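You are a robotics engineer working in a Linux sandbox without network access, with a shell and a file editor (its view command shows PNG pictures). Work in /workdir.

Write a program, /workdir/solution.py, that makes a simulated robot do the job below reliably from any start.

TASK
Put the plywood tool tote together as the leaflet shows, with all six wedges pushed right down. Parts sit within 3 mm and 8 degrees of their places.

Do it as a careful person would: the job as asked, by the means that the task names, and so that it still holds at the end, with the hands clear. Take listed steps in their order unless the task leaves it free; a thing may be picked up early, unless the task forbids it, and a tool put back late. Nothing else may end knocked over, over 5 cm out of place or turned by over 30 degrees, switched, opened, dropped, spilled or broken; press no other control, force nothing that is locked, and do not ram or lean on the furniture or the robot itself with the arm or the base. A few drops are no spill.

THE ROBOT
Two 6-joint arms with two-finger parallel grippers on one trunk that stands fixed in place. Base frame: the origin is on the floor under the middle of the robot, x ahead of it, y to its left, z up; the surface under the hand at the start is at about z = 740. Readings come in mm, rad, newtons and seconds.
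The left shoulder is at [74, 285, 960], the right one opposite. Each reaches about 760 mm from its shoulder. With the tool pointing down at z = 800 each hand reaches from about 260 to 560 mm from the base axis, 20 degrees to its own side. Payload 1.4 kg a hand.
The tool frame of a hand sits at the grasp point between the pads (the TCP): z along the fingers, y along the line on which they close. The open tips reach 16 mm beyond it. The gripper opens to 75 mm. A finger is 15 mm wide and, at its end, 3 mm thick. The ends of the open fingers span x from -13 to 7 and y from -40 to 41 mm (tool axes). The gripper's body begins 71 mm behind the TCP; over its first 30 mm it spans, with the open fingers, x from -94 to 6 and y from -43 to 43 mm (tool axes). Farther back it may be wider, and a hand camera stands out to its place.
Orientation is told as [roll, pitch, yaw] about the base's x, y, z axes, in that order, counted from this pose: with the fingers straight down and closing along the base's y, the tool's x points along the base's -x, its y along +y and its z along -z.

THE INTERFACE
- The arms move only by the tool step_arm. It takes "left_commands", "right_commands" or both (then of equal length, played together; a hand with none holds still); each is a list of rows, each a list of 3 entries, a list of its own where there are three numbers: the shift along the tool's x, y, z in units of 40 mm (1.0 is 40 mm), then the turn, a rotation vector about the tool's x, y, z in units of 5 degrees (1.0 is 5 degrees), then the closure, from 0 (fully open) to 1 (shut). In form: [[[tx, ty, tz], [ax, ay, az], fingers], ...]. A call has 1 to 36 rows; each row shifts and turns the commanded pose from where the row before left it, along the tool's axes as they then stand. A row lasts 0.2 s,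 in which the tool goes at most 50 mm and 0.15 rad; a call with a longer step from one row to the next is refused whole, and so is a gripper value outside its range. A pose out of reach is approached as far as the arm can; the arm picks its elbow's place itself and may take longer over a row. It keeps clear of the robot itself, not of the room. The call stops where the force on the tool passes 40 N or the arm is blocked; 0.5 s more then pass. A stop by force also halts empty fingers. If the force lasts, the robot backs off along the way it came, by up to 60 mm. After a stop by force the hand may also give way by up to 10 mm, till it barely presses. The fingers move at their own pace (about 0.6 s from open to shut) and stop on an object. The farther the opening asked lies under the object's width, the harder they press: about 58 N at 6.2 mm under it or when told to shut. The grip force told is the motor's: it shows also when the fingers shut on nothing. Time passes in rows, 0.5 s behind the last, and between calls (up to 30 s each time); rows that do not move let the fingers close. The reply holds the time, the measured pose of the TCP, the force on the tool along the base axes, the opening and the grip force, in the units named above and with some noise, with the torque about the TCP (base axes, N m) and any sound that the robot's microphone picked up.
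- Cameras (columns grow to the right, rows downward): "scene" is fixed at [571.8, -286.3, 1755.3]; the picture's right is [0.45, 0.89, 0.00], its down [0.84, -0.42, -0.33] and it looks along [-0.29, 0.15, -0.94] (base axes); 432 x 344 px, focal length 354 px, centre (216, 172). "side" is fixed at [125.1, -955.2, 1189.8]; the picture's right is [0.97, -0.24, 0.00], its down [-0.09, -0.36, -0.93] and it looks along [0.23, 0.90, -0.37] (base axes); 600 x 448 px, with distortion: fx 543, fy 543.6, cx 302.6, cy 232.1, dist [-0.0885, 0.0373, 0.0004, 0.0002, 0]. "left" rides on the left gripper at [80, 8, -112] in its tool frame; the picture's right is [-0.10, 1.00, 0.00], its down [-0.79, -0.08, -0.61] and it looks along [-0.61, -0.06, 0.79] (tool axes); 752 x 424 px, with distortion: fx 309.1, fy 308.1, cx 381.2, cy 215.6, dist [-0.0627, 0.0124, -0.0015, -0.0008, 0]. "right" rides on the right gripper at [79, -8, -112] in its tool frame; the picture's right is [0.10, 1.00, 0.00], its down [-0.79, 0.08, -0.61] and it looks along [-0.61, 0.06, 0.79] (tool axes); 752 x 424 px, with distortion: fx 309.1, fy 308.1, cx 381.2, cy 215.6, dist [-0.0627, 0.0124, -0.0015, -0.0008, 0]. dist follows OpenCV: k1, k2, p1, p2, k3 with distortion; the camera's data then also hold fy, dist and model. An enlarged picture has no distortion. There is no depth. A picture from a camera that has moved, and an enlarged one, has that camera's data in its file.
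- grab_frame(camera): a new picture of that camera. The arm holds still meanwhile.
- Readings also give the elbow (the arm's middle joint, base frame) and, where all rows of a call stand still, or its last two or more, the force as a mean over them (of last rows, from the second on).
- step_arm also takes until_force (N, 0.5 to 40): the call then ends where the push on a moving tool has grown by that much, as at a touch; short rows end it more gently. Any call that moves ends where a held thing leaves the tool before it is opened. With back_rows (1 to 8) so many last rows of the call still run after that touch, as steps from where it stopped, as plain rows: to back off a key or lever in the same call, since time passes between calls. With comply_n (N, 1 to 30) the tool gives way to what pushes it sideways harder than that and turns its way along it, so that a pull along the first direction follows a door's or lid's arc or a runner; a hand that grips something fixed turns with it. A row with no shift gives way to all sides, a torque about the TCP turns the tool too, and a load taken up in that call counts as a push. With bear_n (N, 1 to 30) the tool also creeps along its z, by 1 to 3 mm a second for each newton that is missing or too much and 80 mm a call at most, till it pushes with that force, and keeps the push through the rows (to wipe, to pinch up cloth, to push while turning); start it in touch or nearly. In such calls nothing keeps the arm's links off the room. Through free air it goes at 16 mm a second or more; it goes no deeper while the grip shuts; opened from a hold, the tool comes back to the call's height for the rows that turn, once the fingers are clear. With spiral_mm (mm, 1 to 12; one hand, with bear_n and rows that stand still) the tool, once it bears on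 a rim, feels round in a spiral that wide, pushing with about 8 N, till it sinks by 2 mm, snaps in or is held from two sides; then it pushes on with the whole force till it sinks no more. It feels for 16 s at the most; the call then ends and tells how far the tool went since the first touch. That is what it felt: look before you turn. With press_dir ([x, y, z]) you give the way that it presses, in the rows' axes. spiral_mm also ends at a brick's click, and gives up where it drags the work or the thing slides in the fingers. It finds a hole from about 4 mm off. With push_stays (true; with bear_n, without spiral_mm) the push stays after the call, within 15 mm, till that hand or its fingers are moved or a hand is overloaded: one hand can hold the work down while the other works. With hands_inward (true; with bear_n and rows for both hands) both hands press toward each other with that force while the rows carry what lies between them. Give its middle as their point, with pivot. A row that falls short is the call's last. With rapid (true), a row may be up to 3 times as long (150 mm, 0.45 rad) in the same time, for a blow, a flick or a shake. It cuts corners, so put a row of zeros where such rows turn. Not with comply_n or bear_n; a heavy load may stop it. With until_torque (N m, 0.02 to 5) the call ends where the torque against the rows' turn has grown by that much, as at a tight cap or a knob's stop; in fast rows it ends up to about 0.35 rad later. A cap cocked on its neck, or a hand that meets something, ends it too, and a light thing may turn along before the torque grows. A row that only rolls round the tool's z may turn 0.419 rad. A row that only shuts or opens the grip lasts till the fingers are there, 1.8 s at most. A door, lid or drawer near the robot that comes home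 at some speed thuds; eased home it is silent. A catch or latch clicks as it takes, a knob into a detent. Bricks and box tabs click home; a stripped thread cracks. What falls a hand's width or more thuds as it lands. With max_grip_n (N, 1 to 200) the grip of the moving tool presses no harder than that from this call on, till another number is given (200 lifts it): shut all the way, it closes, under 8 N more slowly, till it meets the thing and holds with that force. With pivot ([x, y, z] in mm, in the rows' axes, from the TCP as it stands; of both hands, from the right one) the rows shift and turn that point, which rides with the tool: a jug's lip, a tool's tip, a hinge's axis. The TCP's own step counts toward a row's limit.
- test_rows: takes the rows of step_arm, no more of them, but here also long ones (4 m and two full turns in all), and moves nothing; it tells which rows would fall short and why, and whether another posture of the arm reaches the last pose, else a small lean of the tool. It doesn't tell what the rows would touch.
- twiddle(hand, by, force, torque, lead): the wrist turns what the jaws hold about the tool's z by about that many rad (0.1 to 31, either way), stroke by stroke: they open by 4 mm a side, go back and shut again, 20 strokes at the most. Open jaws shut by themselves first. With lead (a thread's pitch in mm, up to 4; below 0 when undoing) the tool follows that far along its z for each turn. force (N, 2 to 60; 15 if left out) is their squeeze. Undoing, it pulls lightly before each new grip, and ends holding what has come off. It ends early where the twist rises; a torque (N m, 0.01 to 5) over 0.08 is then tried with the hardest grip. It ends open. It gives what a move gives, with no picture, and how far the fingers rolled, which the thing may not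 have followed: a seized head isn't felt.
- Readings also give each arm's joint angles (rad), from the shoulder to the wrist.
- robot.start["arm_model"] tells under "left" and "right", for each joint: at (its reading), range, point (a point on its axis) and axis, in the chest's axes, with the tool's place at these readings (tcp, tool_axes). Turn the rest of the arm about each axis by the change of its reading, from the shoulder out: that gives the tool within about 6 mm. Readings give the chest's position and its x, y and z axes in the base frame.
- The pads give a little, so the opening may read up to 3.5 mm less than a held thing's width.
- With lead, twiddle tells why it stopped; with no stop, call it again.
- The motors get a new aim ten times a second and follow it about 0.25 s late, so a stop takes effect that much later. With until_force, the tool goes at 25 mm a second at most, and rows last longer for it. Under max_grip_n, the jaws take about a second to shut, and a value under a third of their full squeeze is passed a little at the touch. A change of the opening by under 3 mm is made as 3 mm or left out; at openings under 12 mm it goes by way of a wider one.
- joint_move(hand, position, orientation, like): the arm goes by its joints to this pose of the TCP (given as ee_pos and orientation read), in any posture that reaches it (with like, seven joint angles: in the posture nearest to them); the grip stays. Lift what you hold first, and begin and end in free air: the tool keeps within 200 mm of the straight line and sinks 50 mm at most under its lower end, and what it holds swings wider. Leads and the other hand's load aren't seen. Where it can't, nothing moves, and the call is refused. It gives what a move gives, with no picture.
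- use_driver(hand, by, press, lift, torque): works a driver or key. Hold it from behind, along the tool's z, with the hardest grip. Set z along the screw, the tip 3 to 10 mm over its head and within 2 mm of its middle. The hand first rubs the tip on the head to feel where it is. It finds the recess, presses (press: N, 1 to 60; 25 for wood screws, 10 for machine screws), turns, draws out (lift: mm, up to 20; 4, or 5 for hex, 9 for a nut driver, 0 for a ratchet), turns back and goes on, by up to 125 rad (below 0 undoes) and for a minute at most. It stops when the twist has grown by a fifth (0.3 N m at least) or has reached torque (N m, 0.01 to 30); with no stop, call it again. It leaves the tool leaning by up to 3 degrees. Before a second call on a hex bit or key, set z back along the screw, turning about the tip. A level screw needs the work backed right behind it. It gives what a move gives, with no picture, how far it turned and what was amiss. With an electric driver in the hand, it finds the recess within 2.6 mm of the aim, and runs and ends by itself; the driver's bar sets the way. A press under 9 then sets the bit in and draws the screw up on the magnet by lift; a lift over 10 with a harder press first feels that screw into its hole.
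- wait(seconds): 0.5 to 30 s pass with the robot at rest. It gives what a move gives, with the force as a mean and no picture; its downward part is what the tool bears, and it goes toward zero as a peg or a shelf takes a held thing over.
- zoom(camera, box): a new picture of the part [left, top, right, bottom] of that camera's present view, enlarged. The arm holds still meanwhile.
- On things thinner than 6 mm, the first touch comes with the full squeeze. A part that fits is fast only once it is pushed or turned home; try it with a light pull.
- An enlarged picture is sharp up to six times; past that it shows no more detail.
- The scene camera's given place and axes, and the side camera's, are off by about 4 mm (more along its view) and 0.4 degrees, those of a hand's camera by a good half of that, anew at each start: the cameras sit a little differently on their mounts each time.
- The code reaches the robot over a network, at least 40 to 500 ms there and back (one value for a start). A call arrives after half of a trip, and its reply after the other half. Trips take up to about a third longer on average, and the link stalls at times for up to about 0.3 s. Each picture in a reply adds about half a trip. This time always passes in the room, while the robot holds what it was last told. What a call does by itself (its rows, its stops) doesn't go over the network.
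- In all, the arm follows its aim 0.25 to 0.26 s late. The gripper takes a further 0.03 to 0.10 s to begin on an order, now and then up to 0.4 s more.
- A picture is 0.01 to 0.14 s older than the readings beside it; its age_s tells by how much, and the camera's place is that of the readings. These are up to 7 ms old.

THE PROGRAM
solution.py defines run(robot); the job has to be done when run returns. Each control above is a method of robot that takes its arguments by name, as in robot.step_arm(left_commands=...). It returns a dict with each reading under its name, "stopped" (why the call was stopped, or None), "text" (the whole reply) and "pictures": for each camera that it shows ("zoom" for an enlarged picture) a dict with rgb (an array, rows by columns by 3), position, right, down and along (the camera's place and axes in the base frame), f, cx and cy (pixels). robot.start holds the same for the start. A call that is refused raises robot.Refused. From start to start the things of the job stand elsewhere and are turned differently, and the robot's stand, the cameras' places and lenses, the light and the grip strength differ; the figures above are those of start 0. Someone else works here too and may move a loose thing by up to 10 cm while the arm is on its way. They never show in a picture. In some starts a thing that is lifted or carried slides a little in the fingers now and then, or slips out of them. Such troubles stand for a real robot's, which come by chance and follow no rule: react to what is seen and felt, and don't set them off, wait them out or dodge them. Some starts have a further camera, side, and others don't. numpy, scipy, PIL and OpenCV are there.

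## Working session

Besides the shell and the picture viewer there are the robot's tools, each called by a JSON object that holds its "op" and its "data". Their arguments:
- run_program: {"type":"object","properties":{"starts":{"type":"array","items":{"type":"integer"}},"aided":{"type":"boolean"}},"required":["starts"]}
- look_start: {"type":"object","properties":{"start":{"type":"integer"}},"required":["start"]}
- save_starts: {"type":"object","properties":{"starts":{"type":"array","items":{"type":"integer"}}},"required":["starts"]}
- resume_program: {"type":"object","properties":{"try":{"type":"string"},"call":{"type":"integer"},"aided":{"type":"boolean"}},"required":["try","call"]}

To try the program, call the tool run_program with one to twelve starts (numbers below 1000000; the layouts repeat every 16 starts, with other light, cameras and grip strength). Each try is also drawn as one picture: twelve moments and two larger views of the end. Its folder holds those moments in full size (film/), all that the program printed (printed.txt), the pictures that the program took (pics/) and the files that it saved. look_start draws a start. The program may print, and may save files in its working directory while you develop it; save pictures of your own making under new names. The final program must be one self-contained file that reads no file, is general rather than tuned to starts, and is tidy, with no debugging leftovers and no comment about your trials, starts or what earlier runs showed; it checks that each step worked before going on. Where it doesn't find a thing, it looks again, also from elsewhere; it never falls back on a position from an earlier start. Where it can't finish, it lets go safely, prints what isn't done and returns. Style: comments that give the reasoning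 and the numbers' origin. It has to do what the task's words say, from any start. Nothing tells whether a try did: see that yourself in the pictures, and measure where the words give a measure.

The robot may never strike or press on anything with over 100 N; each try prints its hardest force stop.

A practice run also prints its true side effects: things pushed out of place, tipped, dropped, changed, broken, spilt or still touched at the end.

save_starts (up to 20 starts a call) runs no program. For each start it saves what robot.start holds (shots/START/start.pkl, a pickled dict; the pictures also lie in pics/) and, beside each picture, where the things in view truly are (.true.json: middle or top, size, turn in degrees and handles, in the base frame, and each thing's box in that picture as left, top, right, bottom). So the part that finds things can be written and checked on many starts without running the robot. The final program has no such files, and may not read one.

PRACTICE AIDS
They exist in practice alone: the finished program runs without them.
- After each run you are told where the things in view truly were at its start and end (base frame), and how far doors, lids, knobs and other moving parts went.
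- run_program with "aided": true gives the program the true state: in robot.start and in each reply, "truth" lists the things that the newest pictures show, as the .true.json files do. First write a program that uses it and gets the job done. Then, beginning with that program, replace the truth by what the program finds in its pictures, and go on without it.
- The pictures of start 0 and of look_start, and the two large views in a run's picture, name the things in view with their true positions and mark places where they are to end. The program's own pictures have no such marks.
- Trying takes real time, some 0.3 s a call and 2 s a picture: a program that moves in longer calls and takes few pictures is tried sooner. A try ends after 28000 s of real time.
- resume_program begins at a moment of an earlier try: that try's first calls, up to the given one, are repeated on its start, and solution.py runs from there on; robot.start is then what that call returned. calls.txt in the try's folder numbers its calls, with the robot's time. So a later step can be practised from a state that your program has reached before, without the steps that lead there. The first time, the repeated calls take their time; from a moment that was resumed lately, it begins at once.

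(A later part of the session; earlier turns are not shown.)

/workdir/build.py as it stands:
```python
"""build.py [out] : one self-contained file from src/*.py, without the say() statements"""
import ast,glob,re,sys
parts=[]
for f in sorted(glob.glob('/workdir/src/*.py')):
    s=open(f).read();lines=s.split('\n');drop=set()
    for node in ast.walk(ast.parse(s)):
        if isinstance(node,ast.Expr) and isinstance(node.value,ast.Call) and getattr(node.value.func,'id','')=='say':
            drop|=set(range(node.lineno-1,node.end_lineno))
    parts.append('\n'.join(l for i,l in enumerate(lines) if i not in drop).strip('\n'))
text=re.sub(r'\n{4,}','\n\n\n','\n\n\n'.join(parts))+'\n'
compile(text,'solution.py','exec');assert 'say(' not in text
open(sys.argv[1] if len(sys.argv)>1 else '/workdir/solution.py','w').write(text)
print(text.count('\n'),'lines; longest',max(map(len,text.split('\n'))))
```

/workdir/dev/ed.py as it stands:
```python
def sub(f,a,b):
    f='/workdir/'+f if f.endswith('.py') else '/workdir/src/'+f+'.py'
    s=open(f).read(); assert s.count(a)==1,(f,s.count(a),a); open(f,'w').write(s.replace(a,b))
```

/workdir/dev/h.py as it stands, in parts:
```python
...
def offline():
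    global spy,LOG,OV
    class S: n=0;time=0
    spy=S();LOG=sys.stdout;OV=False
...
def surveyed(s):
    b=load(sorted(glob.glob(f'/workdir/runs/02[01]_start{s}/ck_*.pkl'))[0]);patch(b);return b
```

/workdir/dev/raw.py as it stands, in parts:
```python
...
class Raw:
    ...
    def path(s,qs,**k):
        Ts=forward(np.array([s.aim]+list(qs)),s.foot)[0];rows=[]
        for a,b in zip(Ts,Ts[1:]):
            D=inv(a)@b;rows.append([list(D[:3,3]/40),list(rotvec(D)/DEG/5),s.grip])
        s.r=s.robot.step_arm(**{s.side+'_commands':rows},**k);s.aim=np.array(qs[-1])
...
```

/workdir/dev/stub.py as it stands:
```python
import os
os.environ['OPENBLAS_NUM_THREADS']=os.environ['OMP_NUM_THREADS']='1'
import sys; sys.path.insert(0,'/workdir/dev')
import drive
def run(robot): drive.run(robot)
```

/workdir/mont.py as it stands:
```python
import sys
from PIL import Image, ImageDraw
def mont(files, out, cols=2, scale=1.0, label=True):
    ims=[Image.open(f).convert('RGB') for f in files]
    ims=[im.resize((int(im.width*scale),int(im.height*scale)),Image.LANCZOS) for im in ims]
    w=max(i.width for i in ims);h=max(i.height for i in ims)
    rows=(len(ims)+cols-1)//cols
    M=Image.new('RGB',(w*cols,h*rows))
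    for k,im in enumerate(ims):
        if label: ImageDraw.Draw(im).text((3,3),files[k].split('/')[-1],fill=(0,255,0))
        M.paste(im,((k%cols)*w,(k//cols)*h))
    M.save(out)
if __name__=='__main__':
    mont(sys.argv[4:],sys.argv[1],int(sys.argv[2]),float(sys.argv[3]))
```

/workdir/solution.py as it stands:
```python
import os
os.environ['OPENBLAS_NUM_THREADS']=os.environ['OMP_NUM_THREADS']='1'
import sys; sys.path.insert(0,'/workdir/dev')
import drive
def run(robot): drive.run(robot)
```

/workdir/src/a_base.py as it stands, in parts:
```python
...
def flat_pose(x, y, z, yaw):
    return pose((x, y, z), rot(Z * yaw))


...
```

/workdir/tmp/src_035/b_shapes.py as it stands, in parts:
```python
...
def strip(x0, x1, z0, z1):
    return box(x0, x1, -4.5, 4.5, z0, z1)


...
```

```bash
cd /workdir; cat > tmp/e3.py <<'E'
import sys;sys.path.insert(0,'/workdir/dev')
from ed import sub
sub('i_plan','''        costs = ((x - np.clip(x, 360, 430)) / 70) ** 2 + (y / 110) ** 2 + (poses[:, 0, 0] / (6 * DEG)) ** 2''',
'''        costs = np.maximum((385 - x) / 25, (x - 430) / 70).clip(0) ** 2 + (y / 110) ** 2 + (poses[:, 0, 0] / (6 * DEG)) ** 2''')
sub('i_plan','square to the robot, near its middle and not far out;','square to the robot, near its middle and some 400 mm out;')
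sub('i_plan','flat_pose(380, 0, TABLE, np.pi / 2)','flat_pose(400, 0, TABLE, np.pi / 2)')
E
python tmp/e3.py; cd dev; export OMP_NUM_THREADS=1 OPENBLAS_NUM_THREADS=1; (timeout 570 python t10.py 1 0 3 > ../tmp/d1.txt 2>&1 & timeout 570 python t10.py 1 12 > ../tmp/d2.txt 2>&1; wait); cat ../tmp/d1.txt ../tmp/d2.txt | sed -e 's/\[   0    0.0\] SLIDE.*cost/cost/' -e 's/ di:[^ ]*//g' -e 's/ en:[^ ]*//g'; cat t46.py t41.py | head -60
```

```text
cost [4.1] 1.4 right floor 0.1
0 bl:r0.9/5 bl:r1.8/20 bl:r6.0/10A0.6 ta[502.  97.]:l3.8/-20 bl:l6.8/-60A2.1 SLIDE[ 372. -174.]4>[370. -94.]-0 we:l5.2/-45A2.1 we:l5.1/-45A2.1 we:r3.9/30 we:r3.4/25 si:l1.1/-10 si:r0.8/-10 ba:r0.9/10w20 we:r2.9/-5 we:l2.2/-50 60 s
cost [4.9] 0.0 left floor 0.1
3 bl:l2.1/15 bl:l2.5/15 SLIDE[370.  36.]-12>[385.  14.]0 we:r4.7/-45A2.1 we:r4.6/-45A2.1 we:l3.3/35 we:l3.2/45 si:l1.4/-30 si:r0.8/-10 ba:l1.2/30w20 we:r1.6/-40 we:l1.5/-45 59 s
cost [2.8] 0.4 right floor 0.1
12 bl:r0.8/5 bl:r1.7/-5 SLIDE[353. -61.]-4>[381. -65.]-0 we:r6.6/6A0.6 we:r3.7/30 we:r3.2/35 bl:r1.3/10 we:r9.6/13A2.9 si:l1.0/-10 si:r1.0/-10 ba:r1.1/10w20 we:r3.5/-1A1.7 we:l2.8/-15 49 s
from t10 import *
rng=np.random.default_rng(int(sys.argv[1]))
for s in [int(a) for a in sys.argv[2:]]:
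  for step,shape in ((0,END),(2,SIDE),(3,DIVIDER),(4,BAR)):
    b=surveyed(s);b.steps=b.seats()
    for w,x in zip(b.of(WEDGE),BLOCK_HOLES): w.parent=b.block;w.local=pose((x,0,28))
    for st in b.steps[:step]:
        for seat in st:
            p=b.spare_parts(seat.shape)[0];p.parent=b.floor;p.local=seat.local;p.home=seat.local;seat.part=p
    if shape is not BAR:
        seat=b.steps[step][0];p=b.spare_parts(shape)[0];p.parent=b.floor;p.local=seat.local;p.home=seat.local;seat.part=p
    p=b.spare_parts(shape)[0];b.things.remove(p)
    while 1:
        R,hh=LIES[shape][1];T=pose((rng.uniform(b.table_top[0,0],600),b.floor.T[1,3]+rng.uniform(-330,330),TABLE+hh),rot(Z*rng.uniform(0,6.3))@R)
        if clearance(apply(shifted(T,5*Z),shape.outline)[None],np.zeros(len(shape.outline)),b.things,table=False).min()>2 and apply(T,shape.middle)[0]>b.table_top[0,0]-20: break
    p.parent=None;p.T=T;b.things.append(p);t0=time.time()
    try:
        part,seat,c,arm,g,way=b.building_move(0) or b.building_move(.6);r=desc(seat,c,arm,g,way)
    except TypeError as e: r='NONE'
    print(s,p.name,apply(T,shape.middle)[:2].round(),round(heading(T)/DEG),r,round(time.time()-t0),flush=True)
from h import *
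import sys
c=load(f'/workdir/runs/{sys.argv[1]}/calls.pkl');side=sys.argv[4]
for n,name,a,r in c:
    if int(sys.argv[2])<=n<=int(sys.argv[3]):
        print(n,name,{k:(len(v) if 'comm' in k else v) for k,v in a.items()},r.get('time'),r.get(side+'_ee_pos'),r.get(side+'_finger_gap'),r.get(side+'_gripper_force'),r.get(side+'_wrist_force'),r.get('stopped'))
```

```bash
cd /workdir/dev; cat > t57.py <<'E'
from h import *
offline()
for s in range(16):
    b=surveyed(s);print(s,b.arms[0].foot,b.arms[1].foot,(b.arms[0].error[6:12]/DEG).round(1),(b.arms[1].error[6:12]/DEG).round(1))
E
python t57.py; C=200 ../sl 035_start44 | cut -c1-160 | head -60
```

```text
0 [ 60.  300.  960.1] [  60.  -300.   960.1] [-0.2  0.2 -0.2  1.6  1.   3.2] [ 0.3  0.1 -0.1  1.2  1.1 -3.5]
1 [ 60.2 300.  959.9] [  60.2 -300.   959.9] [-0.  -0.5  0.3 -0.7  0.8  0.9] [-0.6  0.4  0.   2.2  2.8  3.1]
2 [ 60.1 300.  960.1] [  60.1 -300.   960.1] [-0.6  0.5 -0.3  3.   0.9  2.2] [ 0.1  0.1 -0.2  0.4  0.9  0.8]
3 [ 60.  300.  960.1] [  60.  -300.   960.1] [ 0.4 -0.1 -0.5 -0.8 -1.5 -1.8] [ 0.1  0.4 -0.4  0.9 -1.6  0.3]
4 [ 60.  299.9 960.1] [  60.  -300.1  960.1] [-0.5  0.2  0.3  0.6  2.   1. ] [-0.1 -0.3  0.1  0.4 -1.7  0.2]
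5 [ 60.  300.  960.1] [  60.  -300.   960.1] [-0.5  0.5 -0.1  1.8 -1.9 -0.2] [ 0.1  0.2 -0.1  0.9 -1.8 -3.8]
6 [ 59.9 299.9 960. ] [  59.9 -300.1  960. ] [-0.3 -0.1 -0.  -0.8  1.2  0.3] [ 0.2  0.2 -0.1  0.9 -1.1 -1.9]
7 [ 59.9 300.  960.1] [  59.9 -300.   960.1] [-0.1 -0.1  0.4 -0.1  0.3  0.6] [-0.3 -0.2  0.1  0.5  2.  -2.4]
8 [ 60.1 300.2 960. ] [  60.1 -299.8  960. ] [-0.5  0.3 -0.2  1.9  2.9  3.7] [ 0.   0.1 -0.2  0.8 -0.4  3.4]
9 [ 60.  300.1 960. ] [  60.  -299.9  960. ] [ 0.2 -0.3  0.2 -1.6  0.7  1.5] [-0.   0.6 -0.   2.9 -1.  -0.6]
10 [ 60.  300.1 959.8] [  60.  -299.9  959.8] [-0.3  0.2 -0.1 -0.3  3.9  3.1] [ 0.1  0.  -0.2 -0.5  1.   0.8]
11 [ 60.  300.1 959.9] [  60.  -299.9  959.9] [ 0.4 -0.3  0.1 -0.8 -0.8 -1.2] [-0.2 -0.1  0.1 -0.5 -0.2 -1.8]
12 [ 60.3 300.  960. ] [  60.3 -300.   960. ] [ 0.2  0.4  0.1  1.3 -1.2 -0.6] [-0.2  0.1 -0.5 -1.1  0.6  3. ]
13 [ 60.  300.  959.9] [  60.  -300.   959.9] [ 0.1  0.2 -0.1 -0.6 -0.5 -1.7] [-0.5 -0.2 -0.2 -1.  -1.3  0.2]
14 [ 59.9 299.9 960.1] [  59.9 -300.1  960.1] [-0.1  0.1 -0.1  0.1  1.6 -2.9] [-0.2 -0.1 -0.1  0.5 -1.7  3.4]
15 [ 60.1 300.2 960.1] [  60.1 -299.8  960.1] [-0.1  0.1 -0.2  0.1 -0.   1.9] [ 0.5  0.9 -0.4  2.6  0.2  0.3]

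[ 20 26.9] ===== block [204. -44. 768.] part [206. 10. 761.] left 0.8 left 0.0 ask 0.0 lean 5 w 12.0 [42.6][27.8][20.3]
[ 43 64.3] stirred 2.5 [ 2.3 -0.6 -0. ] [12.2][-0.5] left[-0.6] (26, 1.0)
[ 50 71.2] ===== block [ 213. -226. 768.] part [ 250. -162. 761.] right 2.0 left 0.0 ask 0.0 lean 0 w 16.0 [39.6][26.1][13.][0.3] left[0.1] (44, 0.97)
[ 79 115.1] ===== end [356. 39. 740.] part [326. 276. 749.] left 1.8 left 0 ask 0.0 lean 20 w 9.0  d0.53 [52.9 53. ][42.6 42.7][7.9 7.6][0.4 0.3] left[0.4 0.4] 
[ 118 173.8] ===== end [ 341. -169. 740.] part [ 330. -501. 749.] right 1.8 left 0 ask 0.0 lean 20 w 9.0  d0.21 [56.2 55.9][44.2 44.2][ 9.7 10.5][0.2 0.1] left[
[ 157 233.6] ===== table [ 228. -575. 761.] part [207. -88. 768.] right 0.7 left 0 ask 0.0 lean 5 w 12.0 [22.2][0.5] left[0.4] (56, 0.94)
[ 180 297.2] ===== wedge [ 309. -178. 776.] part [ 229. -574. 761.] right 3.3 left 0.0 ask 0.0 lean 25 w 16.0  d0.49 [38.9][26.3][14.4][-0.1] left[0.4] (24, 1.0
[ 215 359.2] ===== table [273. 389. 761.] part [204. -41. 767.] left 0.7 left 0 ask 0.0 lean 10 w 12.0 [19.5][-0.1] left[-0.4] (51, 1.0)
[ 239 421.9] ===== wedge [386. 45. 776.] part [271. 389. 761.] left 4.7 left 0.0 ask 0.6 lean 25 w 16.0  d0.60 [41.2][25.4][20.7]
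[ 267 479.5] stirred 2.5 [-2.7 1.1 0. ] [20.8]
[ 271 486.8] stirred 3.5 [-1.2 1.3 0. ] [20.8]
[ 275 494.1] stirred 5 [1.1 0.4 0. ] [20.8][27.2][20.7]
[ 286 510.5] stirred 2.5 [-3.8 2. 0. ] [20.7]
[ 290 518.1] stirred 3.5 [0.7 0.8 0. ] [20.6]
[ 294 525.6] stirred 5 [ 2.5 -0.3 0. ] [13.2][-0.4] left[0.5] (41, 0.90)
[ 307 539.2] ===== table [ 195. -536. 761.] part [ 212. -272. 768.] right 0.7 left 0 ask 0.0 lean 10 w 12.0 [20.6][0.1] left[-0.] (53, 0.98)
[ 331 603.5] ===== wedge [ 370. -181. 776.] part [ 194. -536. 761.] right 2.7 left 0.0 ask 0.0 lean 40 w 16.0  d0.62 [39.7][26.1][27.6][15.2][-0.7] left[-1.5] (
[ 371 664.4] ===== table [ 211. -535. 761.] part [ 209. -226. 768.] right 1.9 left 0 ask 0.0 lean 0 w 16.0 [18.9][0.1] left[-0.7] (58, 1.0)
[ 395 727.2] ===== wedge [323. 49. 776.] part [ 209. -535. 761.] right 5.5 left 0.0 ask 0.0 lean 5 w 16.0  d0.37 [43.9][25.9][16.5][0.3] left[-0.1] (36, 0.97)
[ 429 782.1] ===== side [400. -71. 776.] part [ 347. -449. 749.] right 0.9 left 0 ask 0.0 lean 10 w 9.0  d0.42 [76.3 75.7][63.9 62.9][59.7 60. ][58.7 58.7][47.2
[ 478 853.7] ===== side [290. -63. 776.] part [345. 224. 749.] left 0.8 left 0 ask 0.0 lean 10 w 9.0  d0.40 [75.5 76.4][59.1 57.9][60.2 59.7][47.9 48.2][32.3 31
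[ 524 926.9] ===== divider [348. -33. 776.] part [364. 174. 749.] left 0.8 left 0 ask 0.0 lean 20 w 9.0  d0.29 [76.3 77.4][58.8 58.1][59.1 58.8][58.6 58.5][53.8
[ 556 981.1] stirred 2.5 [-1.9 3.2 0. ] [45.1 43.2][33. 32.9][23.2 23.6][-0.5 -0.2] left[-0.3 -0.1] (168, 0.89)
[ 574 1003.3] ===== divider [ 342. -100. 776.] part [ 369. -396. 749.] right 0.7 left 0 ask 0.0 lean 10 w 9.0  d0.28 [77.3 77.4][58.2 58.4][59.4 59.2][48.2 48. 
[ 612 1068.3] stirred 2.5 [-1.7 0.4 0. ] [22.9 22.4][-0.1 -0.1] left[0.4 0. ] (171, 0.85)
[ 622 1078.0] ===== bar [345. -67. 866.] part [503. -88. 767.] right 1.4 left 0 ask 0.0 lean 20 w 20.0  d0.52 [268.5][252.2][237.][190.3][144.7][100.1][56.1] d0
[ 676 1153.8] ===== wedge [353. 53. 874.] part [ 206. -134. 768.] left 8.6 left 5.2 ask 1.5 lean 15 w 12.0  d0.23 [41.5][26.3][16.4][16.5] left[0.2] (87, 0.98)
[ 711 1204.6] PRESS left 12 lean 11 0.2  left[-0.] (57, 0.96) left[-0.1] (55, 0.98)
[ 721 1219.4] ===== wedge [ 336. -180. 874.] part [ 208. -180. 768.] right 8.9 left 5.2 ask 1.5 lean 10 w 12.0  d0.21 [43.4][29.3][27.4][15.8][6.2] left[0.4] (8
[ 759 1269.3] PRESS right 12 lean 15 0.2  left[0.4] (56, 1.0) left[0.2] (56, 1.0)
```

```bash
cd /workdir; cp dev/stub.py solution.py; df -h /workdir | tail -1; du -sh runs; python build.py tmp/built.py
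```

```text
/dev/vda        252G   12G   70G  14% /
9.7G	runs
2761 lines; longest 164
```

{"op": "run_program", "data": {"starts": [50,56,58,43]}}

```text
start 50: the program ran to its end; ended at 976 s after 685 calls; force stops 0; side effects: none; picture: runs/036_start50/film.png
truly, at the start (base frame, mm): tote floor middle [516.0, 42.0, 758.0], turned -99.0 degrees; handle bar middle [644.0, 66.0, 767.0], turned -91.0 degrees; tote end middle [517.0, 422.0, 824.0], turned 1.0 degrees; tote side middle [518.0, 367.0, 776.0], turned 1.0 degrees; tote divider middle [520.0, 312.0, 776.0], turned 1.0 degrees; tote end middle [514.0, -370.0, 824.0], turned -1.0 degrees; tote side middle [515.0, -315.0, 776.0], turned -1.0 degrees; tote divider middle [515.0, -260.0, 776.0], turned -1.0 degrees; wedge middle [370.0, 145.0, 770.0], turned -90.0 degrees; wedge middle [336.0, 127.0, 763.0], turned 123.0 degrees; wedge middle [370.0, 53.0, 770.0], turned -90.0 degrees; wedge middle [370.0, 7.0, 770.0], turned -90.0 degrees; wedge middle [404.0, -19.0, 763.0], turned -177.0 degrees; wedge middle [403.0, -108.0, 763.0], turned -58.0 degrees; wedge block middle [370.0, 30.0, 754.0], turned -90.0 degrees; right panel holder middle [515.0, -315.0, 752.0], turned -91.0 degrees
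truly, at the end (base frame, mm): tote floor middle [485.0, 28.0, 758.0], turned -90.0 degrees; handle bar middle [485.0, 30.0, 866.0], turned -89.0 degrees; tote end middle [484.0, 133.0, 815.0], turned 0.0 degrees; tote side middle [540.0, 28.0, 803.0], turned -90.0 degrees; tote divider middle [484.0, 62.0, 803.0], turned 0.0 degrees; tote end middle [485.0, -76.0, 815.0], turned 0.0 degrees; tote side middle [429.0, 28.0, 803.0], turned 90.0 degrees; tote divider middle [485.0, -6.0, 803.0], turned 0.0 degrees; wedge middle [514.0, 144.0, 778.0], turned -90.0 degrees; wedge middle [455.0, 144.0, 778.0], turned -90.0 degrees; wedge middle [485.0, -86.0, 876.0], turned -90.0 degrees; wedge middle [456.0, -89.0, 778.0], turned -90.0 degrees; wedge middle [515.0, -88.0, 778.0], turned -90.0 degrees; wedge middle [483.0, 146.0, 876.0], turned -89.0 degrees
The tote is together and all six wedges are down.

start 56: the program ran to its end; ended at 554 s after 390 calls; force stops 0; side effects: tote wedge0 on the floor; picture: runs/036_start56/film.png
truly, at the start (base frame, mm): tote floor middle [520.0, -188.0, 758.0], turned 77.0 degrees; handle bar middle [651.0, -170.0, 767.0], turned -90.0 degrees; tote end middle [554.0, 271.0, 824.0], turned -9.0 degrees; tote side middle [545.0, 217.0, 776.0], turned -9.0 degrees; tote divider middle [537.0, 162.0, 776.0], turned -9.0 degrees; tote end middle [509.0, -530.0, 824.0], turned -2.0 degrees; tote side middle [511.0, -475.0, 776.0], turned -2.0 degrees; tote divider middle [513.0, -420.0, 776.0], turned -2.0 degrees; wedge middle [426.0, 56.0, 746.0], turned 80.0 degrees; wedge middle [392.0, -44.0, 770.0], turned -92.0 degrees; wedge middle [391.0, -90.0, 770.0], turned -92.0 degrees; wedge middle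 [389.0, -136.0, 770.0], turned -92.0 degrees; wedge middle [388.0, -182.0, 770.0], turned -92.0 degrees; wedge middle [387.0, -228.0, 770.0], turned -92.0 degrees; wedge block middle [390.0, -113.0, 754.0], turned -92.0 degrees; right panel holder middle [511.0, -475.0, 752.0], turned -92.0 degrees
truly, at the end (base frame, mm): tote floor middle [523.0, -79.0, 758.0], turned 90.0 degrees; handle bar middle [643.0, -96.0, 767.0], turned -97.0 degrees; tote end middle [523.0, 25.0, 815.0], turned 0.0 degrees; tote side middle [545.0, 217.0, 776.0], turned -9.0 degrees; tote divider middle [537.0, 162.0, 776.0], turned -9.0 degrees; tote end middle [516.0, -329.0, 787.0], turned 7.0 degrees; tote side middle [507.0, -284.0, 776.0], turned 8.0 degrees; tote divider middle [499.0, -230.0, 776.0], turned 7.0 degrees; wedge middle [-117.0, -459.0, 8.0], turned 47.0 degrees; wedge middle [387.0, -7.0, 770.0], turned -93.0 degrees; wedge middle [384.0, -53.0, 770.0], turned -93.0 degrees; wedge middle [382.0, -98.0, 770.0], turned -92.0 degrees; wedge middle [379.0, -145.0, 770.0], turned -93.0 degrees; wedge middle [377.0, -191.0, 770.0], turned -93.0 degrees
Hitch: stopped in row 5 (right hand): the held thing left the tool; the commanded pose is now the measured one.
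Hitch: the end is not to be found.
Hitch: the wedge hasn't stayed where it was put.
Hitch: a wedge is not to be found.
Hitch: a wedge is not to be found.
Hitch: a wedge is not to be found.
Not done: end, wedge, wedge, wedge, wedge, side, side, divider, divider, bar, wedge, wedge.

start 58: the program ran to its end; ended at 1436 s after 880 calls; force stops 0; side effects: none; picture: runs/036_start58/film.png
truly, at the start (base frame, mm): tote floor middle [526.0, -26.0, 758.0], turned -102.0 degrees; handle bar middle [654.0, 47.0, 767.0], turned -87.0 degrees; tote end middle [497.0, 402.0, 824.0], turned 8.0 degrees; tote side middle [505.0, 347.0, 776.0], turned 8.0 degrees; tote divider middle [513.0, 293.0, 776.0], turned 8.0 degrees; tote end middle [568.0, -350.0, 824.0], turned 6.0 degrees; tote side middle [562.0, -295.0, 776.0], turned 6.0 degrees; tote divider middle [557.0, -241.0, 776.0], turned 6.0 degrees; wedge middle [403.0, 179.0, 763.0], turned -85.0 degrees; wedge middle [326.0, 77.0, 748.0], turned -31.0 degrees; wedge middle [370.0, 53.0, 770.0], turned -90.0 degrees; wedge middle [370.0, 7.0, 770.0], turned -90.0 degrees; wedge middle [402.0, -49.0, 763.0], turned -53.0 degrees; wedge middle [370.0, -85.0, 770.0], turned -90.0 degrees; wedge block middle [370.0, 30.0, 754.0], turned -90.0 degrees; left panel holder middle [505.0, 347.0, 752.0], turned -82.0 degrees
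truly, at the end (base frame, mm): tote floor middle [480.0, 32.0, 758.0], turned -92.0 degrees; handle bar middle [479.0, 32.0, 866.0], turned 88.0 degrees; tote end middle [484.0, 137.0, 815.0], turned -2.0 degrees; tote side middle [535.0, 30.0, 803.0], turned -92.0 degrees; tote divider middle [481.0, 67.0, 803.0], turned -2.0 degrees; tote end middle [475.0, -73.0, 815.0], turned -2.0 degrees; tote side middle [424.0, 35.0, 803.0], turned 88.0 degrees; tote divider middle [478.0, -1.0, 803.0], turned -2.0 degrees; wedge middle [455.0, 150.0, 778.0], turned -92.0 degrees; wedge middle [505.0, -85.0, 778.0], turned -93.0 degrees; wedge middle [484.0, 148.0, 876.0], turned -93.0 degrees; wedge middle [474.0, -83.0, 876.0], turned -91.0 degrees; wedge middle [515.0, 147.0, 778.0], turned -92.0 degrees; wedge middle [446.0, -83.0, 778.0], turned -92.0 degrees
Hitch: the floor is not where it should be.
The tote is together and all six wedges are down.

start 43: the program ran to its end; ended at 1172 s after 687 calls; force stops 0; side effects: none; picture: runs/036_start43/film.png
truly, at the start (base frame, mm): tote floor middle [532.0, 37.0, 758.0], turned -84.0 degrees; handle bar middle [653.0, 12.0, 767.0], turned -96.0 degrees; tote end middle [486.0, 348.0, 824.0], turned -4.0 degrees; tote side middle [482.0, 294.0, 776.0], turned -4.0 degrees; tote divider middle [478.0, 239.0, 776.0], turned -4.0 degrees; tote end middle [498.0, -423.0, 824.0], turned 10.0 degrees; tote side middle [488.0, -369.0, 776.0], turned 10.0 degrees; tote divider middle [479.0, -315.0, 776.0], turned 10.0 degrees; wedge middle [366.0, 117.0, 770.0], turned -83.0 degrees; wedge middle [372.0, 71.0, 770.0], turned -83.0 degrees; wedge middle [378.0, 25.0, 770.0], turned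 -83.0 degrees; wedge middle [384.0, -20.0, 770.0], turned -83.0 degrees; wedge middle [389.0, -66.0, 770.0], turned -83.0 degrees; wedge middle [380.0, -165.0, 763.0], turned 179.0 degrees; wedge block middle [381.0, 3.0, 754.0], turned -83.0 degrees; left panel holder middle [482.0, 294.0, 752.0], turned -94.0 degrees
truly, at the end (base frame, mm): tote floor middle [506.0, 10.0, 758.0], turned -86.0 degrees; handle bar middle [505.0, 9.0, 866.0], turned -86.0 degrees; tote end middle [499.0, 114.0, 815.0], turned 4.0 degrees; tote side middle [450.0, 6.0, 803.0], turned -86.0 degrees; tote divider middle [503.0, 43.0, 803.0], turned 4.0 degrees; tote end middle [513.0, -95.0, 815.0], turned 4.0 degrees; tote side middle [561.0, 13.0, 803.0], turned 94.0 degrees; tote divider middle [508.0, -25.0, 803.0], turned 4.0 degrees; wedge middle [528.0, 128.0, 778.0], turned -86.0 degrees; wedge middle [469.0, 124.0, 778.0], turned 94.0 degrees; wedge middle [497.0, 125.0, 876.0], turned -86.0 degrees; wedge middle [513.0, -107.0, 876.0], turned -86.0 degrees; wedge middle [544.0, -104.0, 778.0], turned -86.0 degrees; wedge middle [485.0, -108.0, 778.0], turned -86.0 degrees
The tote is together and all six wedges are down.
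```

```bash
cd /workdir; C=260 ./sl 036_start56; C=200 ./sl 036_start58
```

```text
[ 19 21.4] ===== table [537. 353. 746.] part [425. 59. 746.] left 2.1 left 0 ask 0.0 lean 25 w 16.0 [22.3][-0.6] left[-0.6] (58, 1.0)
[ 43 56.3] DOUBTED [('wedge', array([ 389., -178., 768.]))] 
[ 51 66.5] ===== block [393. 6. 768.] part [533. 352. 746.] left 4.0 left 5.2 ask 1.5 lean 60 w 16.0 [43.2][26.8][15.][5.5] left[1.] (27, 0.92)
[ 77 103.8] SLIDE [ 2. 115.] 13 cost [10.4] 2.7 right floor 0.3 
[ 99 145.6] ===== end [524. 29. 740.] part [553. 277. 749.] left 1.8 left 0 ask 0.0 lean 40 w 9.0  d0.21 [50.8 50.5][43.7 43.8][37.7 38.7]
[ 131 203.6] stirred 2.5 [ 3.3 -0. 0.3] [20. 19.2][0.2 0.3] left[0.4 0.4] (303, 0.85)
[ 143 215.1] ===== end [ 524. -179. 740.] part [ 509. -525. 749.] right 1.7 left 0 ask 0.0 lean 40 w 9.0 
[ 162 243.8] !! stopped: stopped in row 5 (right hand): the held thing left the tool; the commanded pose is now the measured on 
[ 163 244.6] TROUBLE stopped in row 5 (right hand): the held thing left the tool; the commanded pose is now the measured one 
[ 178 256.5] LOST wedge [ 375. -232. 768.] 
[ 207 299.8] TROUBLE the end is not to be found 
[ 243 350.7] FOUND end [ 476. -196. 740.] [0. 0. 1.] 
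[ 251 364.2] FOUND wedge [390. 37. 761.] [0. 0. 1.] 
[ 251 364.2] ===== block [ 374. -234. 768.] part [390. 37. 761.] right 1.6 left 0.0 ask 0.0 lean 35 w 12.0 [42.9][26.5][26.8][12.8][0.5]
[ 281 408.9] !! heard: thud, thud  left[-2.3] (43, 0.41)
[ 282 408.9] TROUBLE the wedge hasn't stayed where it was put 
[ 291 418.6] LOST end [ 478. -192. 740.] 
[ 318 456.0] TROUBLE a wedge is not to be found 
[ 353 502.5] TROUBLE a wedge is not to be found 
[ 386 544.2] TROUBLE a wedge is not to be found 


[ 19 24.9] ===== block [373. 143. 768.] part [405. 178. 761.] left 0.8 left 0.0 ask 0.0 lean 20 w 16.0 [41.4][26.6][13.1][-0.2] left[0.2] (40, 1.0)
[ 47 67.6] ===== block [372. 98. 768.] part [405. -52. 761.] left 1.1 left 0.0 ask 0.0 lean 25 w 16.0 [42.4][26.1][26.9][26.1][15.][0.] left[0.2] (39, 1.0)
[ 82 120.0] ===== table [470. 495. 761.] part [331. 77. 748.] left 1.3 left 0 ask 0.0 lean 55 w 12.0 [23.2][0.6] left[0.5] (54, 0.98)
[ 106 164.1] ===== block [371. -40. 768.] part [468. 494. 761.] left 0.8 left 0.0 ask 0.0 lean 30 w 12.0 [43.3][25.5][14.8][-0.4] left[-0.3] (36, 1.0)
[ 136 209.1] SLIDE [-38. 18.] 12 cost [10.2] 0.9 right floor 0.4 
[ 158 249.2] ===== rest [500. 534. 748.] part [657. 46. 767.] left 2.9 left 4 ask 0.5 lean 10 w 20.0 [28.4 24.8][8.8 7. ] left[2.9 1.6] (186, 0.91)
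[ 179 291.4] ===== end [ 500. -116. 740.] part [ 575. -352. 749.] right 1.7 left 0 ask 0.0 lean 40 w 9.0  d0.24 
[ 200 328.4] TROUBLE the floor is not where it should be 
[ 216 347.8] SLIDE [ 26. -28.] 1 cost [25.4] 0.9 left floor 0.3  d0.21 [53.9 54.4][47. 46.8][10. 10.9][0.1 0.4] left[0.3 0.5] (297, 0.86)
[ 263 426.8] ===== end [491. 121. 740.] part [498. 401. 749.] left 1.7 left 0 ask 0.0 lean 40 w 9.0  d0.22 [51.3 51.6][44.3 44.3][10.8 9.4][-0.1 0.2] left[0.1 0.4] (282, 0.84)
[ 301 483.1] ===== wedge [519. -99. 776.] part [372. -38. 768.] right 5.7 left 0.0 ask 0.0 lean 5 w 16.0  d0.38 [44.9][26.4][13.3][-0.1] left[0.1] (68, 0.98)
[ 340 560.3] ===== wedge [522. 132. 776.] part [368. 100. 768.] left 4.0 left 0.0 ask 0.0 lean 35 w 16.0  d0.45 [42.7][26.2][26.9][27.3][15.4][0.1] left[0.1] (97, 1.0)
[ 387 641.5] ===== wedge [459. -98. 776.] part [369. -86. 768.] right 3.6 left 5.2 ask 1.5 lean 50 w 16.0  d0.31 [44.8][25.8][15.][7.9] left[0.2] (60, 0.93)
[ 424 705.1] PRESS right 12 lean 31 1.8  left[-0.1] (53, 0.94) left[-0.4] (43, 1.0)
[ 435 727.2] ===== wedge [460. 133. 776.] part [368. 145. 768.] left 3.2 left 0.0 ask 0.0 lean 30 w 16.0  d0.43 [40.9][25.9][21.2]
[ 466 778.5] stirred 2.5 [-2.6 1.1 0. ] [11.6][0.1] left[1.4] (32, 0.96)
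[ 476 786.6] PRESS left 12 lean 29 1.8  left[0.3] (53, 0.98) left[0.1] (53, 1.0)
[ 487 808.1] ===== side [541. 30. 776.] part [507. 346. 749.] left 2.5 left 0 ask 0.0 lean 40 w 9.0  d0.35 [60.4 56.9][60.5 61.2][52.4 53.1]
[ 515 858.4] stirred 2.5 [-0.6 0.7 0. ] [45.8 40.4][34.8 35.7][26.7 26.5]
[ 527 878.8] stirred 2.5 [-0.1 2.4 0. ] [19.2 15.3][0.4 0.2] left[0. 0.2] (258, 0.87)
[ 537 888.5] DOUBTED [('wedge', array([370., 54., 768.]))] 
[ 545 902.6] ===== side [428. 34. 776.] part [ 569. -297. 749.] right 1.4 left 0 ask 0.0 lean 30 w 9.0  d0.34 [78.5 79.2][57.7 58.3][53.9 54.3]
[ 573 956.2] stirred 2.5 [-1.5 -2.3 0. ] [43.3 45.9][32.6 33. ][23.1 23. ][-0.1 -0.2] left[-0.3 0.1] (259, 0.85)
[ 589 973.8] ===== divider [483. -3. 776.] part [ 563. -242. 749.] right 1.2 left 0 ask 0.0 lean 30 w 9.0  d0.29 [78.6 78.3][59.5 59. ][55.1 53.9]
[ 619 1027.7] stirred 2.5 [-2.3 -2.7 0. ] [42.1 44.7][31.9 31.4][24. 23.1][ 0. -0.5] left[ 0.1 -0.5] (156, 0.85)
[ 635 1045.1] ===== divider [485. 64. 776.] part [515. 291. 749.] left 0.9 left 0 ask 0.0 lean 30 w 9.0  d0.29 [76.5 76.8][58.2 57.4][58.4 58.3][58.7 58.2][51. 51.5][30.6 30.6][32.1 32. ][21.9 22. ][-
[ 688 1126.1] ===== rest [ 403. -365. 748.] part [502. 529. 748.] left 3.4 left 4 ask 0.5 lean 40 w 20.0 [28.1 25.5][5.8 4.7] left[-0.1 -0.1] (161, 0.90)
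[ 709 1169.8] ===== bar [485. 28. 866.] part [ 401. -362. 748.] right 3.1 left 0 ask 0.0 lean 30 w 20.0  d0.49 [267.5][251.6][251.8][252.7][242.6]
[ 743 1233.9] stirred 2.5 [-1.3 0.1 0.2] [232.2][188.6][143.7][100.1][60.] d0.31 [59.5][46.4][33.3]
[ 769 1270.8] stirred 2.5 [-0.8 0. 0.5] [24.5][3.6][-2.3][-1.8][-0.9][-0.] left[0.] (404, 0.94)
[ 791 1294.0] ===== wedge [487. 148. 874.] part [369. 53. 768.] left 2.1 left 0.0 ask 0.0 lean 40 w 16.0  d0.31 [35.5][26.4][25.6][26.8][16.][0.1] left[0.] (80, 1.0)
[ 836 1356.6] ===== wedge [480. -81. 874.] part [367. 7. 768.] right 2.1 left 0.0 ask 0.0 lean 40 w 16.0  d0.24 [44.5][24.2][13.1][-0.1] left[0.] (79, 0.98)
```

View /workdir/runs/036_start56/film.png

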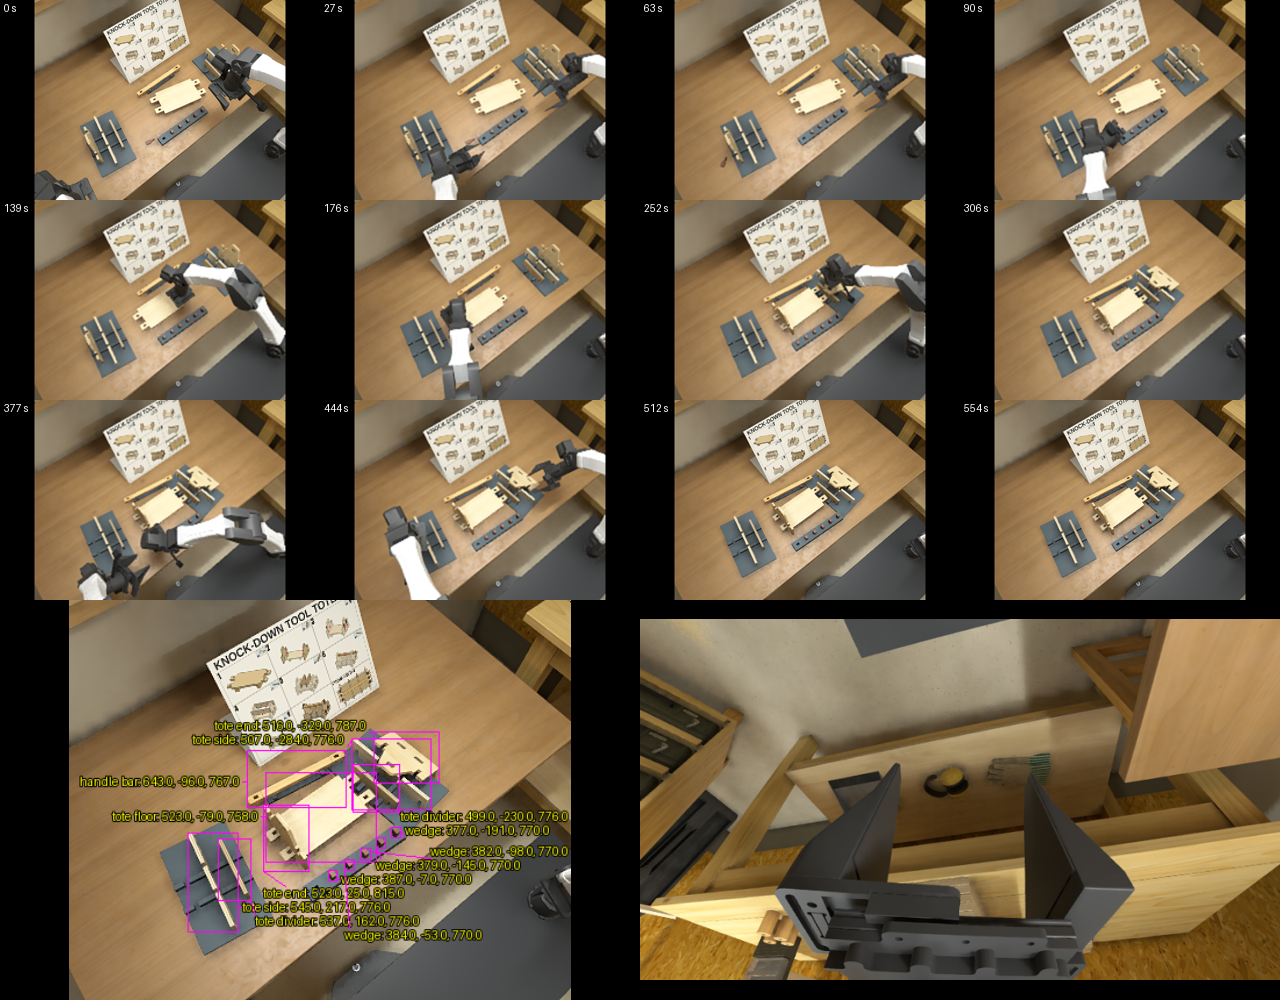

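```bash
cd /workdir; awk -F'[][ ]+' '$2>=143 && $2<=166' runs/036_start56/log.txt | cut -c1-220; cd dev; python t41.py 036_start56 152 165 right | cut -c1-220; ls ../runs/036_start56/o015* ../runs/036_start56/o016*
```

```text
[ 143  215.1] CHECKPOINT 143 cpu 25
[ 143  215.1] ===== end [ 524. -179.  740.] part [ 509. -525.  749.] right 1.7 left 0 ask 0.0 lean 40 w 9.0
[ 145  219.1]   fit 0145_2 r 0.1s holde:[1.3,0.3,0.0][0.0,0.0,0.3] right:[-1.0,0.6,-0.4][0.2,-0.1,0.1] end:[1.8,0.3,0.0][-0.0,0.0,0.3] | flo80/85 end78/92
[ 147  221.4]   fit 0147_3 r 0.1s right:[0.3,-0.1,0.9][-0.1,-0.2,0.0] | flo53/81 end98/80
[ 151  229.8]   fit 0151_4 r 0.1s holde:[1.1,1.1,0.0][0.0,0.0,0.1] end:[1.6,1.1,0.0][-0.0,0.0,0.0] | end77/79
[ 151  229.8] take miss 1.69 [ 3.3   1.03 -0.12 -0.32  0.26  0.04]
[ 153  232.3]   fit 0153_5 r 0.1s holde:[-0.3,-1.0,0.0][0.0,0.0,-0.1] end:[-0.4,-1.0,0.0][-0.0,0.0,-0.1] | end77/82
[ 153  232.3] take miss 0.4 [-0.44 -0.03  1.    0.06 -0.06  0.07]
[ 154  233.6] gap 8.5
[ 156  235.7]   fit 0156_6 r 0.1s  | end67/84
[ 156  235.7]      in hand [-0.6  0.2  1.3 -0.2 -0.1  0.2] (67, 0.835820895522388)
[ 156  235.7] CHECKPOINT 156 cpu 26
[ 160  240.6]   fit 0160_7 r 0.3s floor:[0.2,-2.2,0.0][0.0,0.0,0.4] rest:[0.4,1.3,0.0][0.0,0.0,-0.2] right:[-0.1,0.7,0.7][0.2,-0.1,-0.0] end:[-0.4,-2.1,0.1][0.5,-0.3,0.6] end:[-1.6,1.0,1.2][0.3,1.4,-0.4] | flo66/95 res50
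[ 160  240.6]   fit 0160_8 r 0.2s  | flo66/97 res51/29 bar332/31 hol27/0 end79/54 sid45/0 div22/0
[ 160  240.6]      in hand [-1.  -0.2 -1.4 -0.3  2.5 -0.3] (79, 0.5443037974683544)
[ 162  243.8]   !! stopped: stopped in row 5 (right hand): the held thing left the tool; the commanded pose is now the measured one
[ 163  244.6] TROUBLE stopped in row 5 (right hand): the held thing left the tool; the commanded pose is now the measured one
[ 163  244.6] CHECKPOINT 163 cpu 27
152 step_arm {'right_commands': 8} 232.3 [503.7, -532.4, 830.4] 25.1 0.0 [-0.1, -0.9, 0.1] None
153 grab_frame {'camera': 'right'} None None None None None None
154 step_arm {'right_commands': 1} 233.6 [503.7, -532.1, 830.4] 8.5 57.4 [-0.2, 0.4, 0.0] None
155 step_arm {'right_commands': 7} 235.7 [502.0, -532.1, 859.3] 8.5 57.2 [-0.4, -0.2, -0.9] None
156 grab_frame {'camera': 'right'} None None None None None None
157 step_arm {'right_commands': 11} 238.8 [525.7, -255.0, 918.9] 8.5 56.9 [2.1, -1.8, -0.7] None
158 joint_move {'hand': 'right', 'position': [525.7000000000002, -254.99999999999997, 918.9], 'orientation': [-0.11799999999999994, -0.7210000000000001, 0.09099999999999994], 'like': [0.148, 0.33, 0.0, 1.812, 0.284, 1.72
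159 step_arm {'right_commands': 1} 240.6 [525.2, -255.4, 918.0] 8.5 57.1 [0.6, -1.4, 0.7] None
160 grab_frame {'camera': 'right'} None None None None None None
161 joint_move {'hand': 'right', 'position': [525.2, -255.39999999999995, 917.9999999999999], 'orientation': [-0.11899999999999994, -0.7239999999999996, 0.08299999999999999], 'like': [0.148, 0.328, 0.0, 1.82, 0.276, 1.73
162 step_arm {'right_commands': 5} 243.8 [521.2, -243.9, 841.0] 0.0 44.2 [-0.1, -0.8, 0.8] stopped in row 5 (right hand): the held thing left the tool; the commanded pose is now the measured one
163 joint_move {'hand': 'right', 'position': [521.2, -243.90000000000003, 841.0000000000001], 'orientation': [-0.058, -0.6769999999999997, 0.07999999999999999], 'like': [0.152, 0.469, 0.0, 1.929, 0.072, 1.672, 0.056]} 24
164 step_arm {'right_commands': 1} 245.6 [522.7, -245.0, 841.9] 9.9 0.0 [-0.5, -0.8, -0.4] None
165 step_arm {'left_commands': 26} 251.6 [522.7, -245.1, 842.0] 9.9 0.1 [0.5, 0.0, 0.5] None
../runs/036_start56/o0151_4.jpg
../runs/036_start56/o0153_5.jpg
../runs/036_start56/o0156_6.jpg
../runs/036_start56/o0160_7.jpg
../runs/036_start56/o0160_8.jpg
../runs/036_start56/o0168_9.jpg
../runs/036_start56/o0169_0.jpg
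```

```bash
cd /workdir/runs/036_start56; python ../../mont.py ../../tmp/m.png 2 1.0 o0147_3.jpg o0153_5.jpg o0156_6.jpg o0160_8.jpg
```

```text
(no output)
```

View /workdir/tmp/m.png

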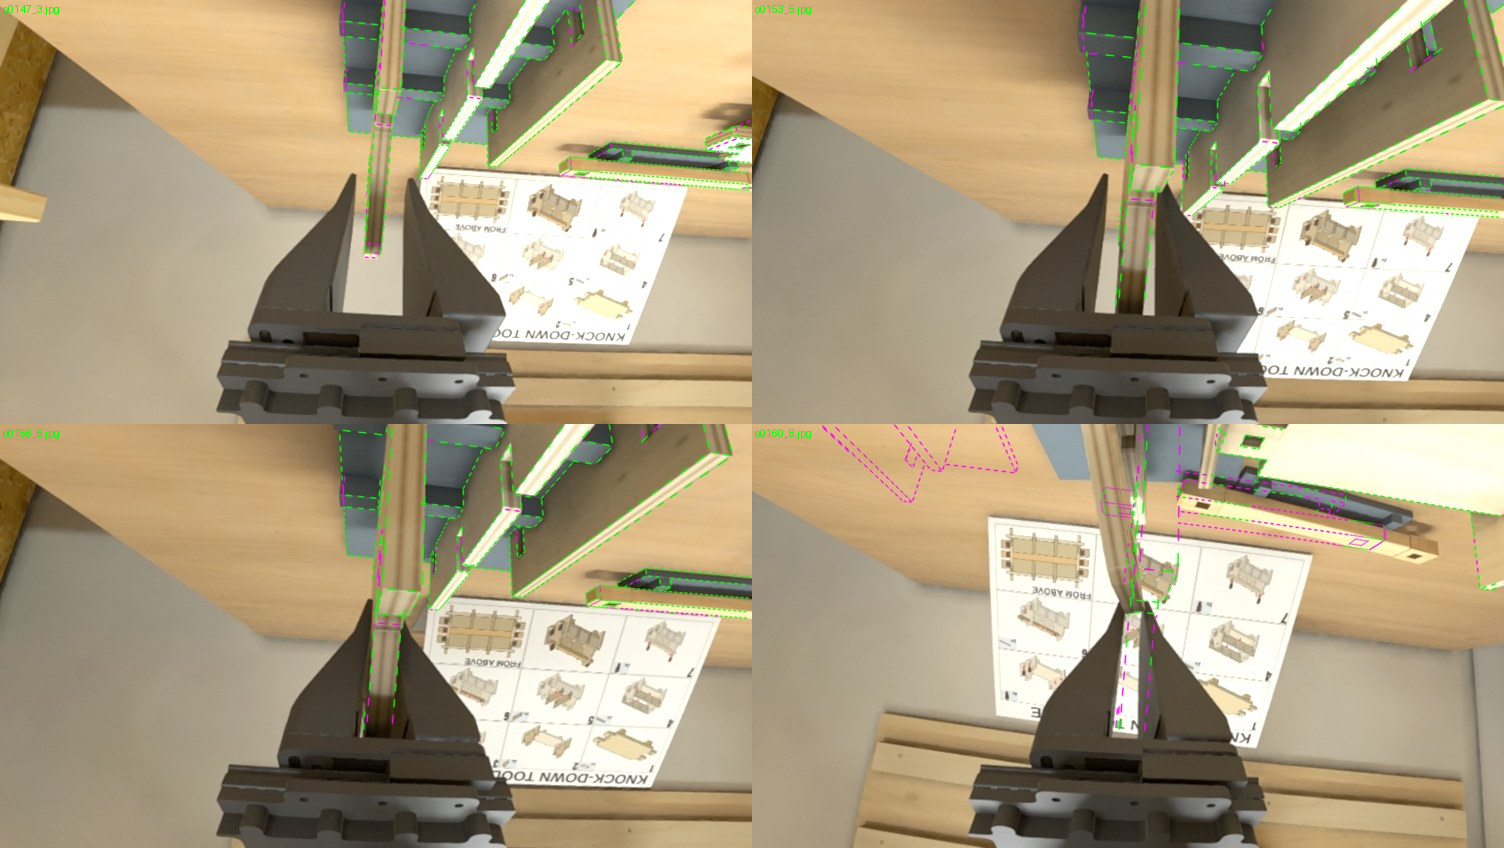

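```bash
cd /workdir; cat > dev/t58.py <<'E'
import re,glob,collections,numpy as np
D=collections.defaultdict(list)
for d in sorted(glob.glob('/workdir/runs/03[0-9]_*')):
    try: L=open(d+'/log.txt').read().split('\n')
    except: continue
    kind=None;cams='';last=None;t0=0
    for l in L:
        m=re.search(r'\[ *(\d+) +([\d.]+)\] ===== (\w+)',l)
        if m: kind=m[3];last=None;k=0
        m=re.search(r' gap ',l)
        if m: t0=float(l[5:13].strip(' ]'))
        m=re.search(r'fit \S+ (\w+) ',l)
        if m: cams=m[1]
        m=re.search(r'\[ *(\d+) +([\d.]+)\] +in hand \[(.*)\] \((\d+), ([\d.]+)',l)
        if m:
            v=np.array(m[3].split(),float);k+=1
            if len(set(cams))==1: D[kind].append((float(m[5]),d[-11:],m[1]))
            if last is not None and norm(v[:3]-last[:3])>4.5 if (norm:=np.linalg.norm) else 0: print(d[-11:],m[1],kind,k,cams,'t',round(float(m[2])-t0,1),(v-last).round(0),m[4],m[5][:4])
            last=v
        if 'left the tool' in l and 'TROUBLE' not in l: print(d[-11:],kind,'OUT t',round(float(l[5:13].strip(' ]'))-t0,1),l[:6])
for k,v in D.items():
    v.sort();s=np.array([x[0] for x in v]);print(k,len(s),np.percentile(s,[2,10,50]).round(2),[(round(a,2),b,c) for a,b,c in v[:4]])
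E
python dev/t58.py
```

```text
031_start13 83 rest 2 r t 6.7 [-0.  0. -7.  0.  1. -0.] 125 0.88
/031_start2 198 end 3 lr t 17.7 [ 3.  0. -5.  1.  0.  1.] 221 0.82
033_start18 47 block 7 l t 29.5 [ 5. -0.  3. -0. -6.  0.] 20 1.0
033_start18 544 side 26 rl t 190.7 [-2.  0.  4.  0. 13.  0.] 219 0.36
033_start18 548 side 27 rl t 202.3 [-1. -0. 11. -0.  9. -2.] 220 0.39
033_start18 side OUT t 225.5 [ 558 
033_start24 184 wedge 2 ll t 6.1 [ 5.  0. -8.  0. -4. -0.] 58 1.0
034_start25 175 end 3 l t 14.0 [-12.  -1.  -0.  -1.  29.   0.] 59 0.72
034_start25 205 end 7 l t 70.3 [-8. -0. 11. -1. 49.  1.] 69 0.65
034_start31 end OUT t 5.8 [ 167 
035_start34 194 end 3 lr t 16.5 [ 3.  0. -6.  1.  0.  1.] 213 0.80
035_start34 829 wedge 25 l t 0.0 [-1. -0.  5. -0.  3. -0.] 50 0.96
035_start40 125 end 2 l t 5.3 [-5.  0.  1. -1. -2. -0.] 54 0.90
035_start40 133 end 3 lr t 18.6 [ 6.  0. -3.  1.  3.  1.] 238 0.85
035_start40 170 end 3 rl t 16.9 [-3. -0. -4. -0. -2.  0.] 212 0.91
035_start42 178 end 5 l t 50.1 [-3. -0.  5. -0. -0. -0.] 59 0.94
035_start42 203 end 8 l t 94.4 [-3. -0.  4. -0. -0. -0.] 59 1.0
035_start42 356 end 5 l t 52.2 [-4. -0.  2. -0. -3. -1.] 69 0.91
035_start42 363 end 6 lr t 67.3 [ 4.  0. -4.  1.  3.  1.] 257 0.86
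036_start56 end OUT t 10.2 [ 162 
block 428 [0.82 0.94 1.  ] [(0.73, '/030_start0', '92'), (0.75, '/030_start0', '100'), (0.78, '/030_start0', '121'), (0.8, '/030_start0', '89')]
table 64 [0.92 0.95 1.  ] [(0.88, '/030_start0', '149'), (0.92, '/030_start0', '152'), (0.93, '035_start44', '322'), (0.94, '035_start44', '325')]
end 120 [0.6  0.7  0.83] [(0.54, '036_start56', '160'), (0.58, '034_start25', '199'), (0.59, '034_start25', '185'), (0.6, '034_start25', '172')]
wedge 225 [0.82 0.94 1.  ] [(0.78, '035_start42', '503'), (0.8, '036_start58', '850'), (0.81, '/031_start0', '247'), (0.82, '035_start34', '705')]
rest 63 [0.82 0.85 0.9 ] [(0.79, '031_start13', '87'), (0.81, '035_start40', '105'), (0.83, '031_start13', '85'), (0.84, '035_start40', '103')]
side 69 [0.55 0.77 0.87] [(0.39, '033_start18', '533'), (0.44, '033_start18', '444'), (0.74, '/031_start4', '598'), (0.75, '/030_start7', '308')]
divider 39 [0.78 0.84 0.92] [(0.75, '031_start13', '582'), (0.79, '/031_start4', '641'), (0.81, '036_start43', '451'), (0.83, '033_start16', '534')]
bar 15 [0.77 0.83 0.93] [(0.75, '033_start16', '615'), (0.81, '033_start16', '618'), (0.85, '036_start58', '720'), (0.86, '031_start13', '630')]
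holder 15 [0.76 0.77 0.8 ] [(0.75, '035_start40', '387'), (0.77, '035_start40', '394'), (0.77, '035_start40', '398'), (0.77, '035_start40', '383')]
```

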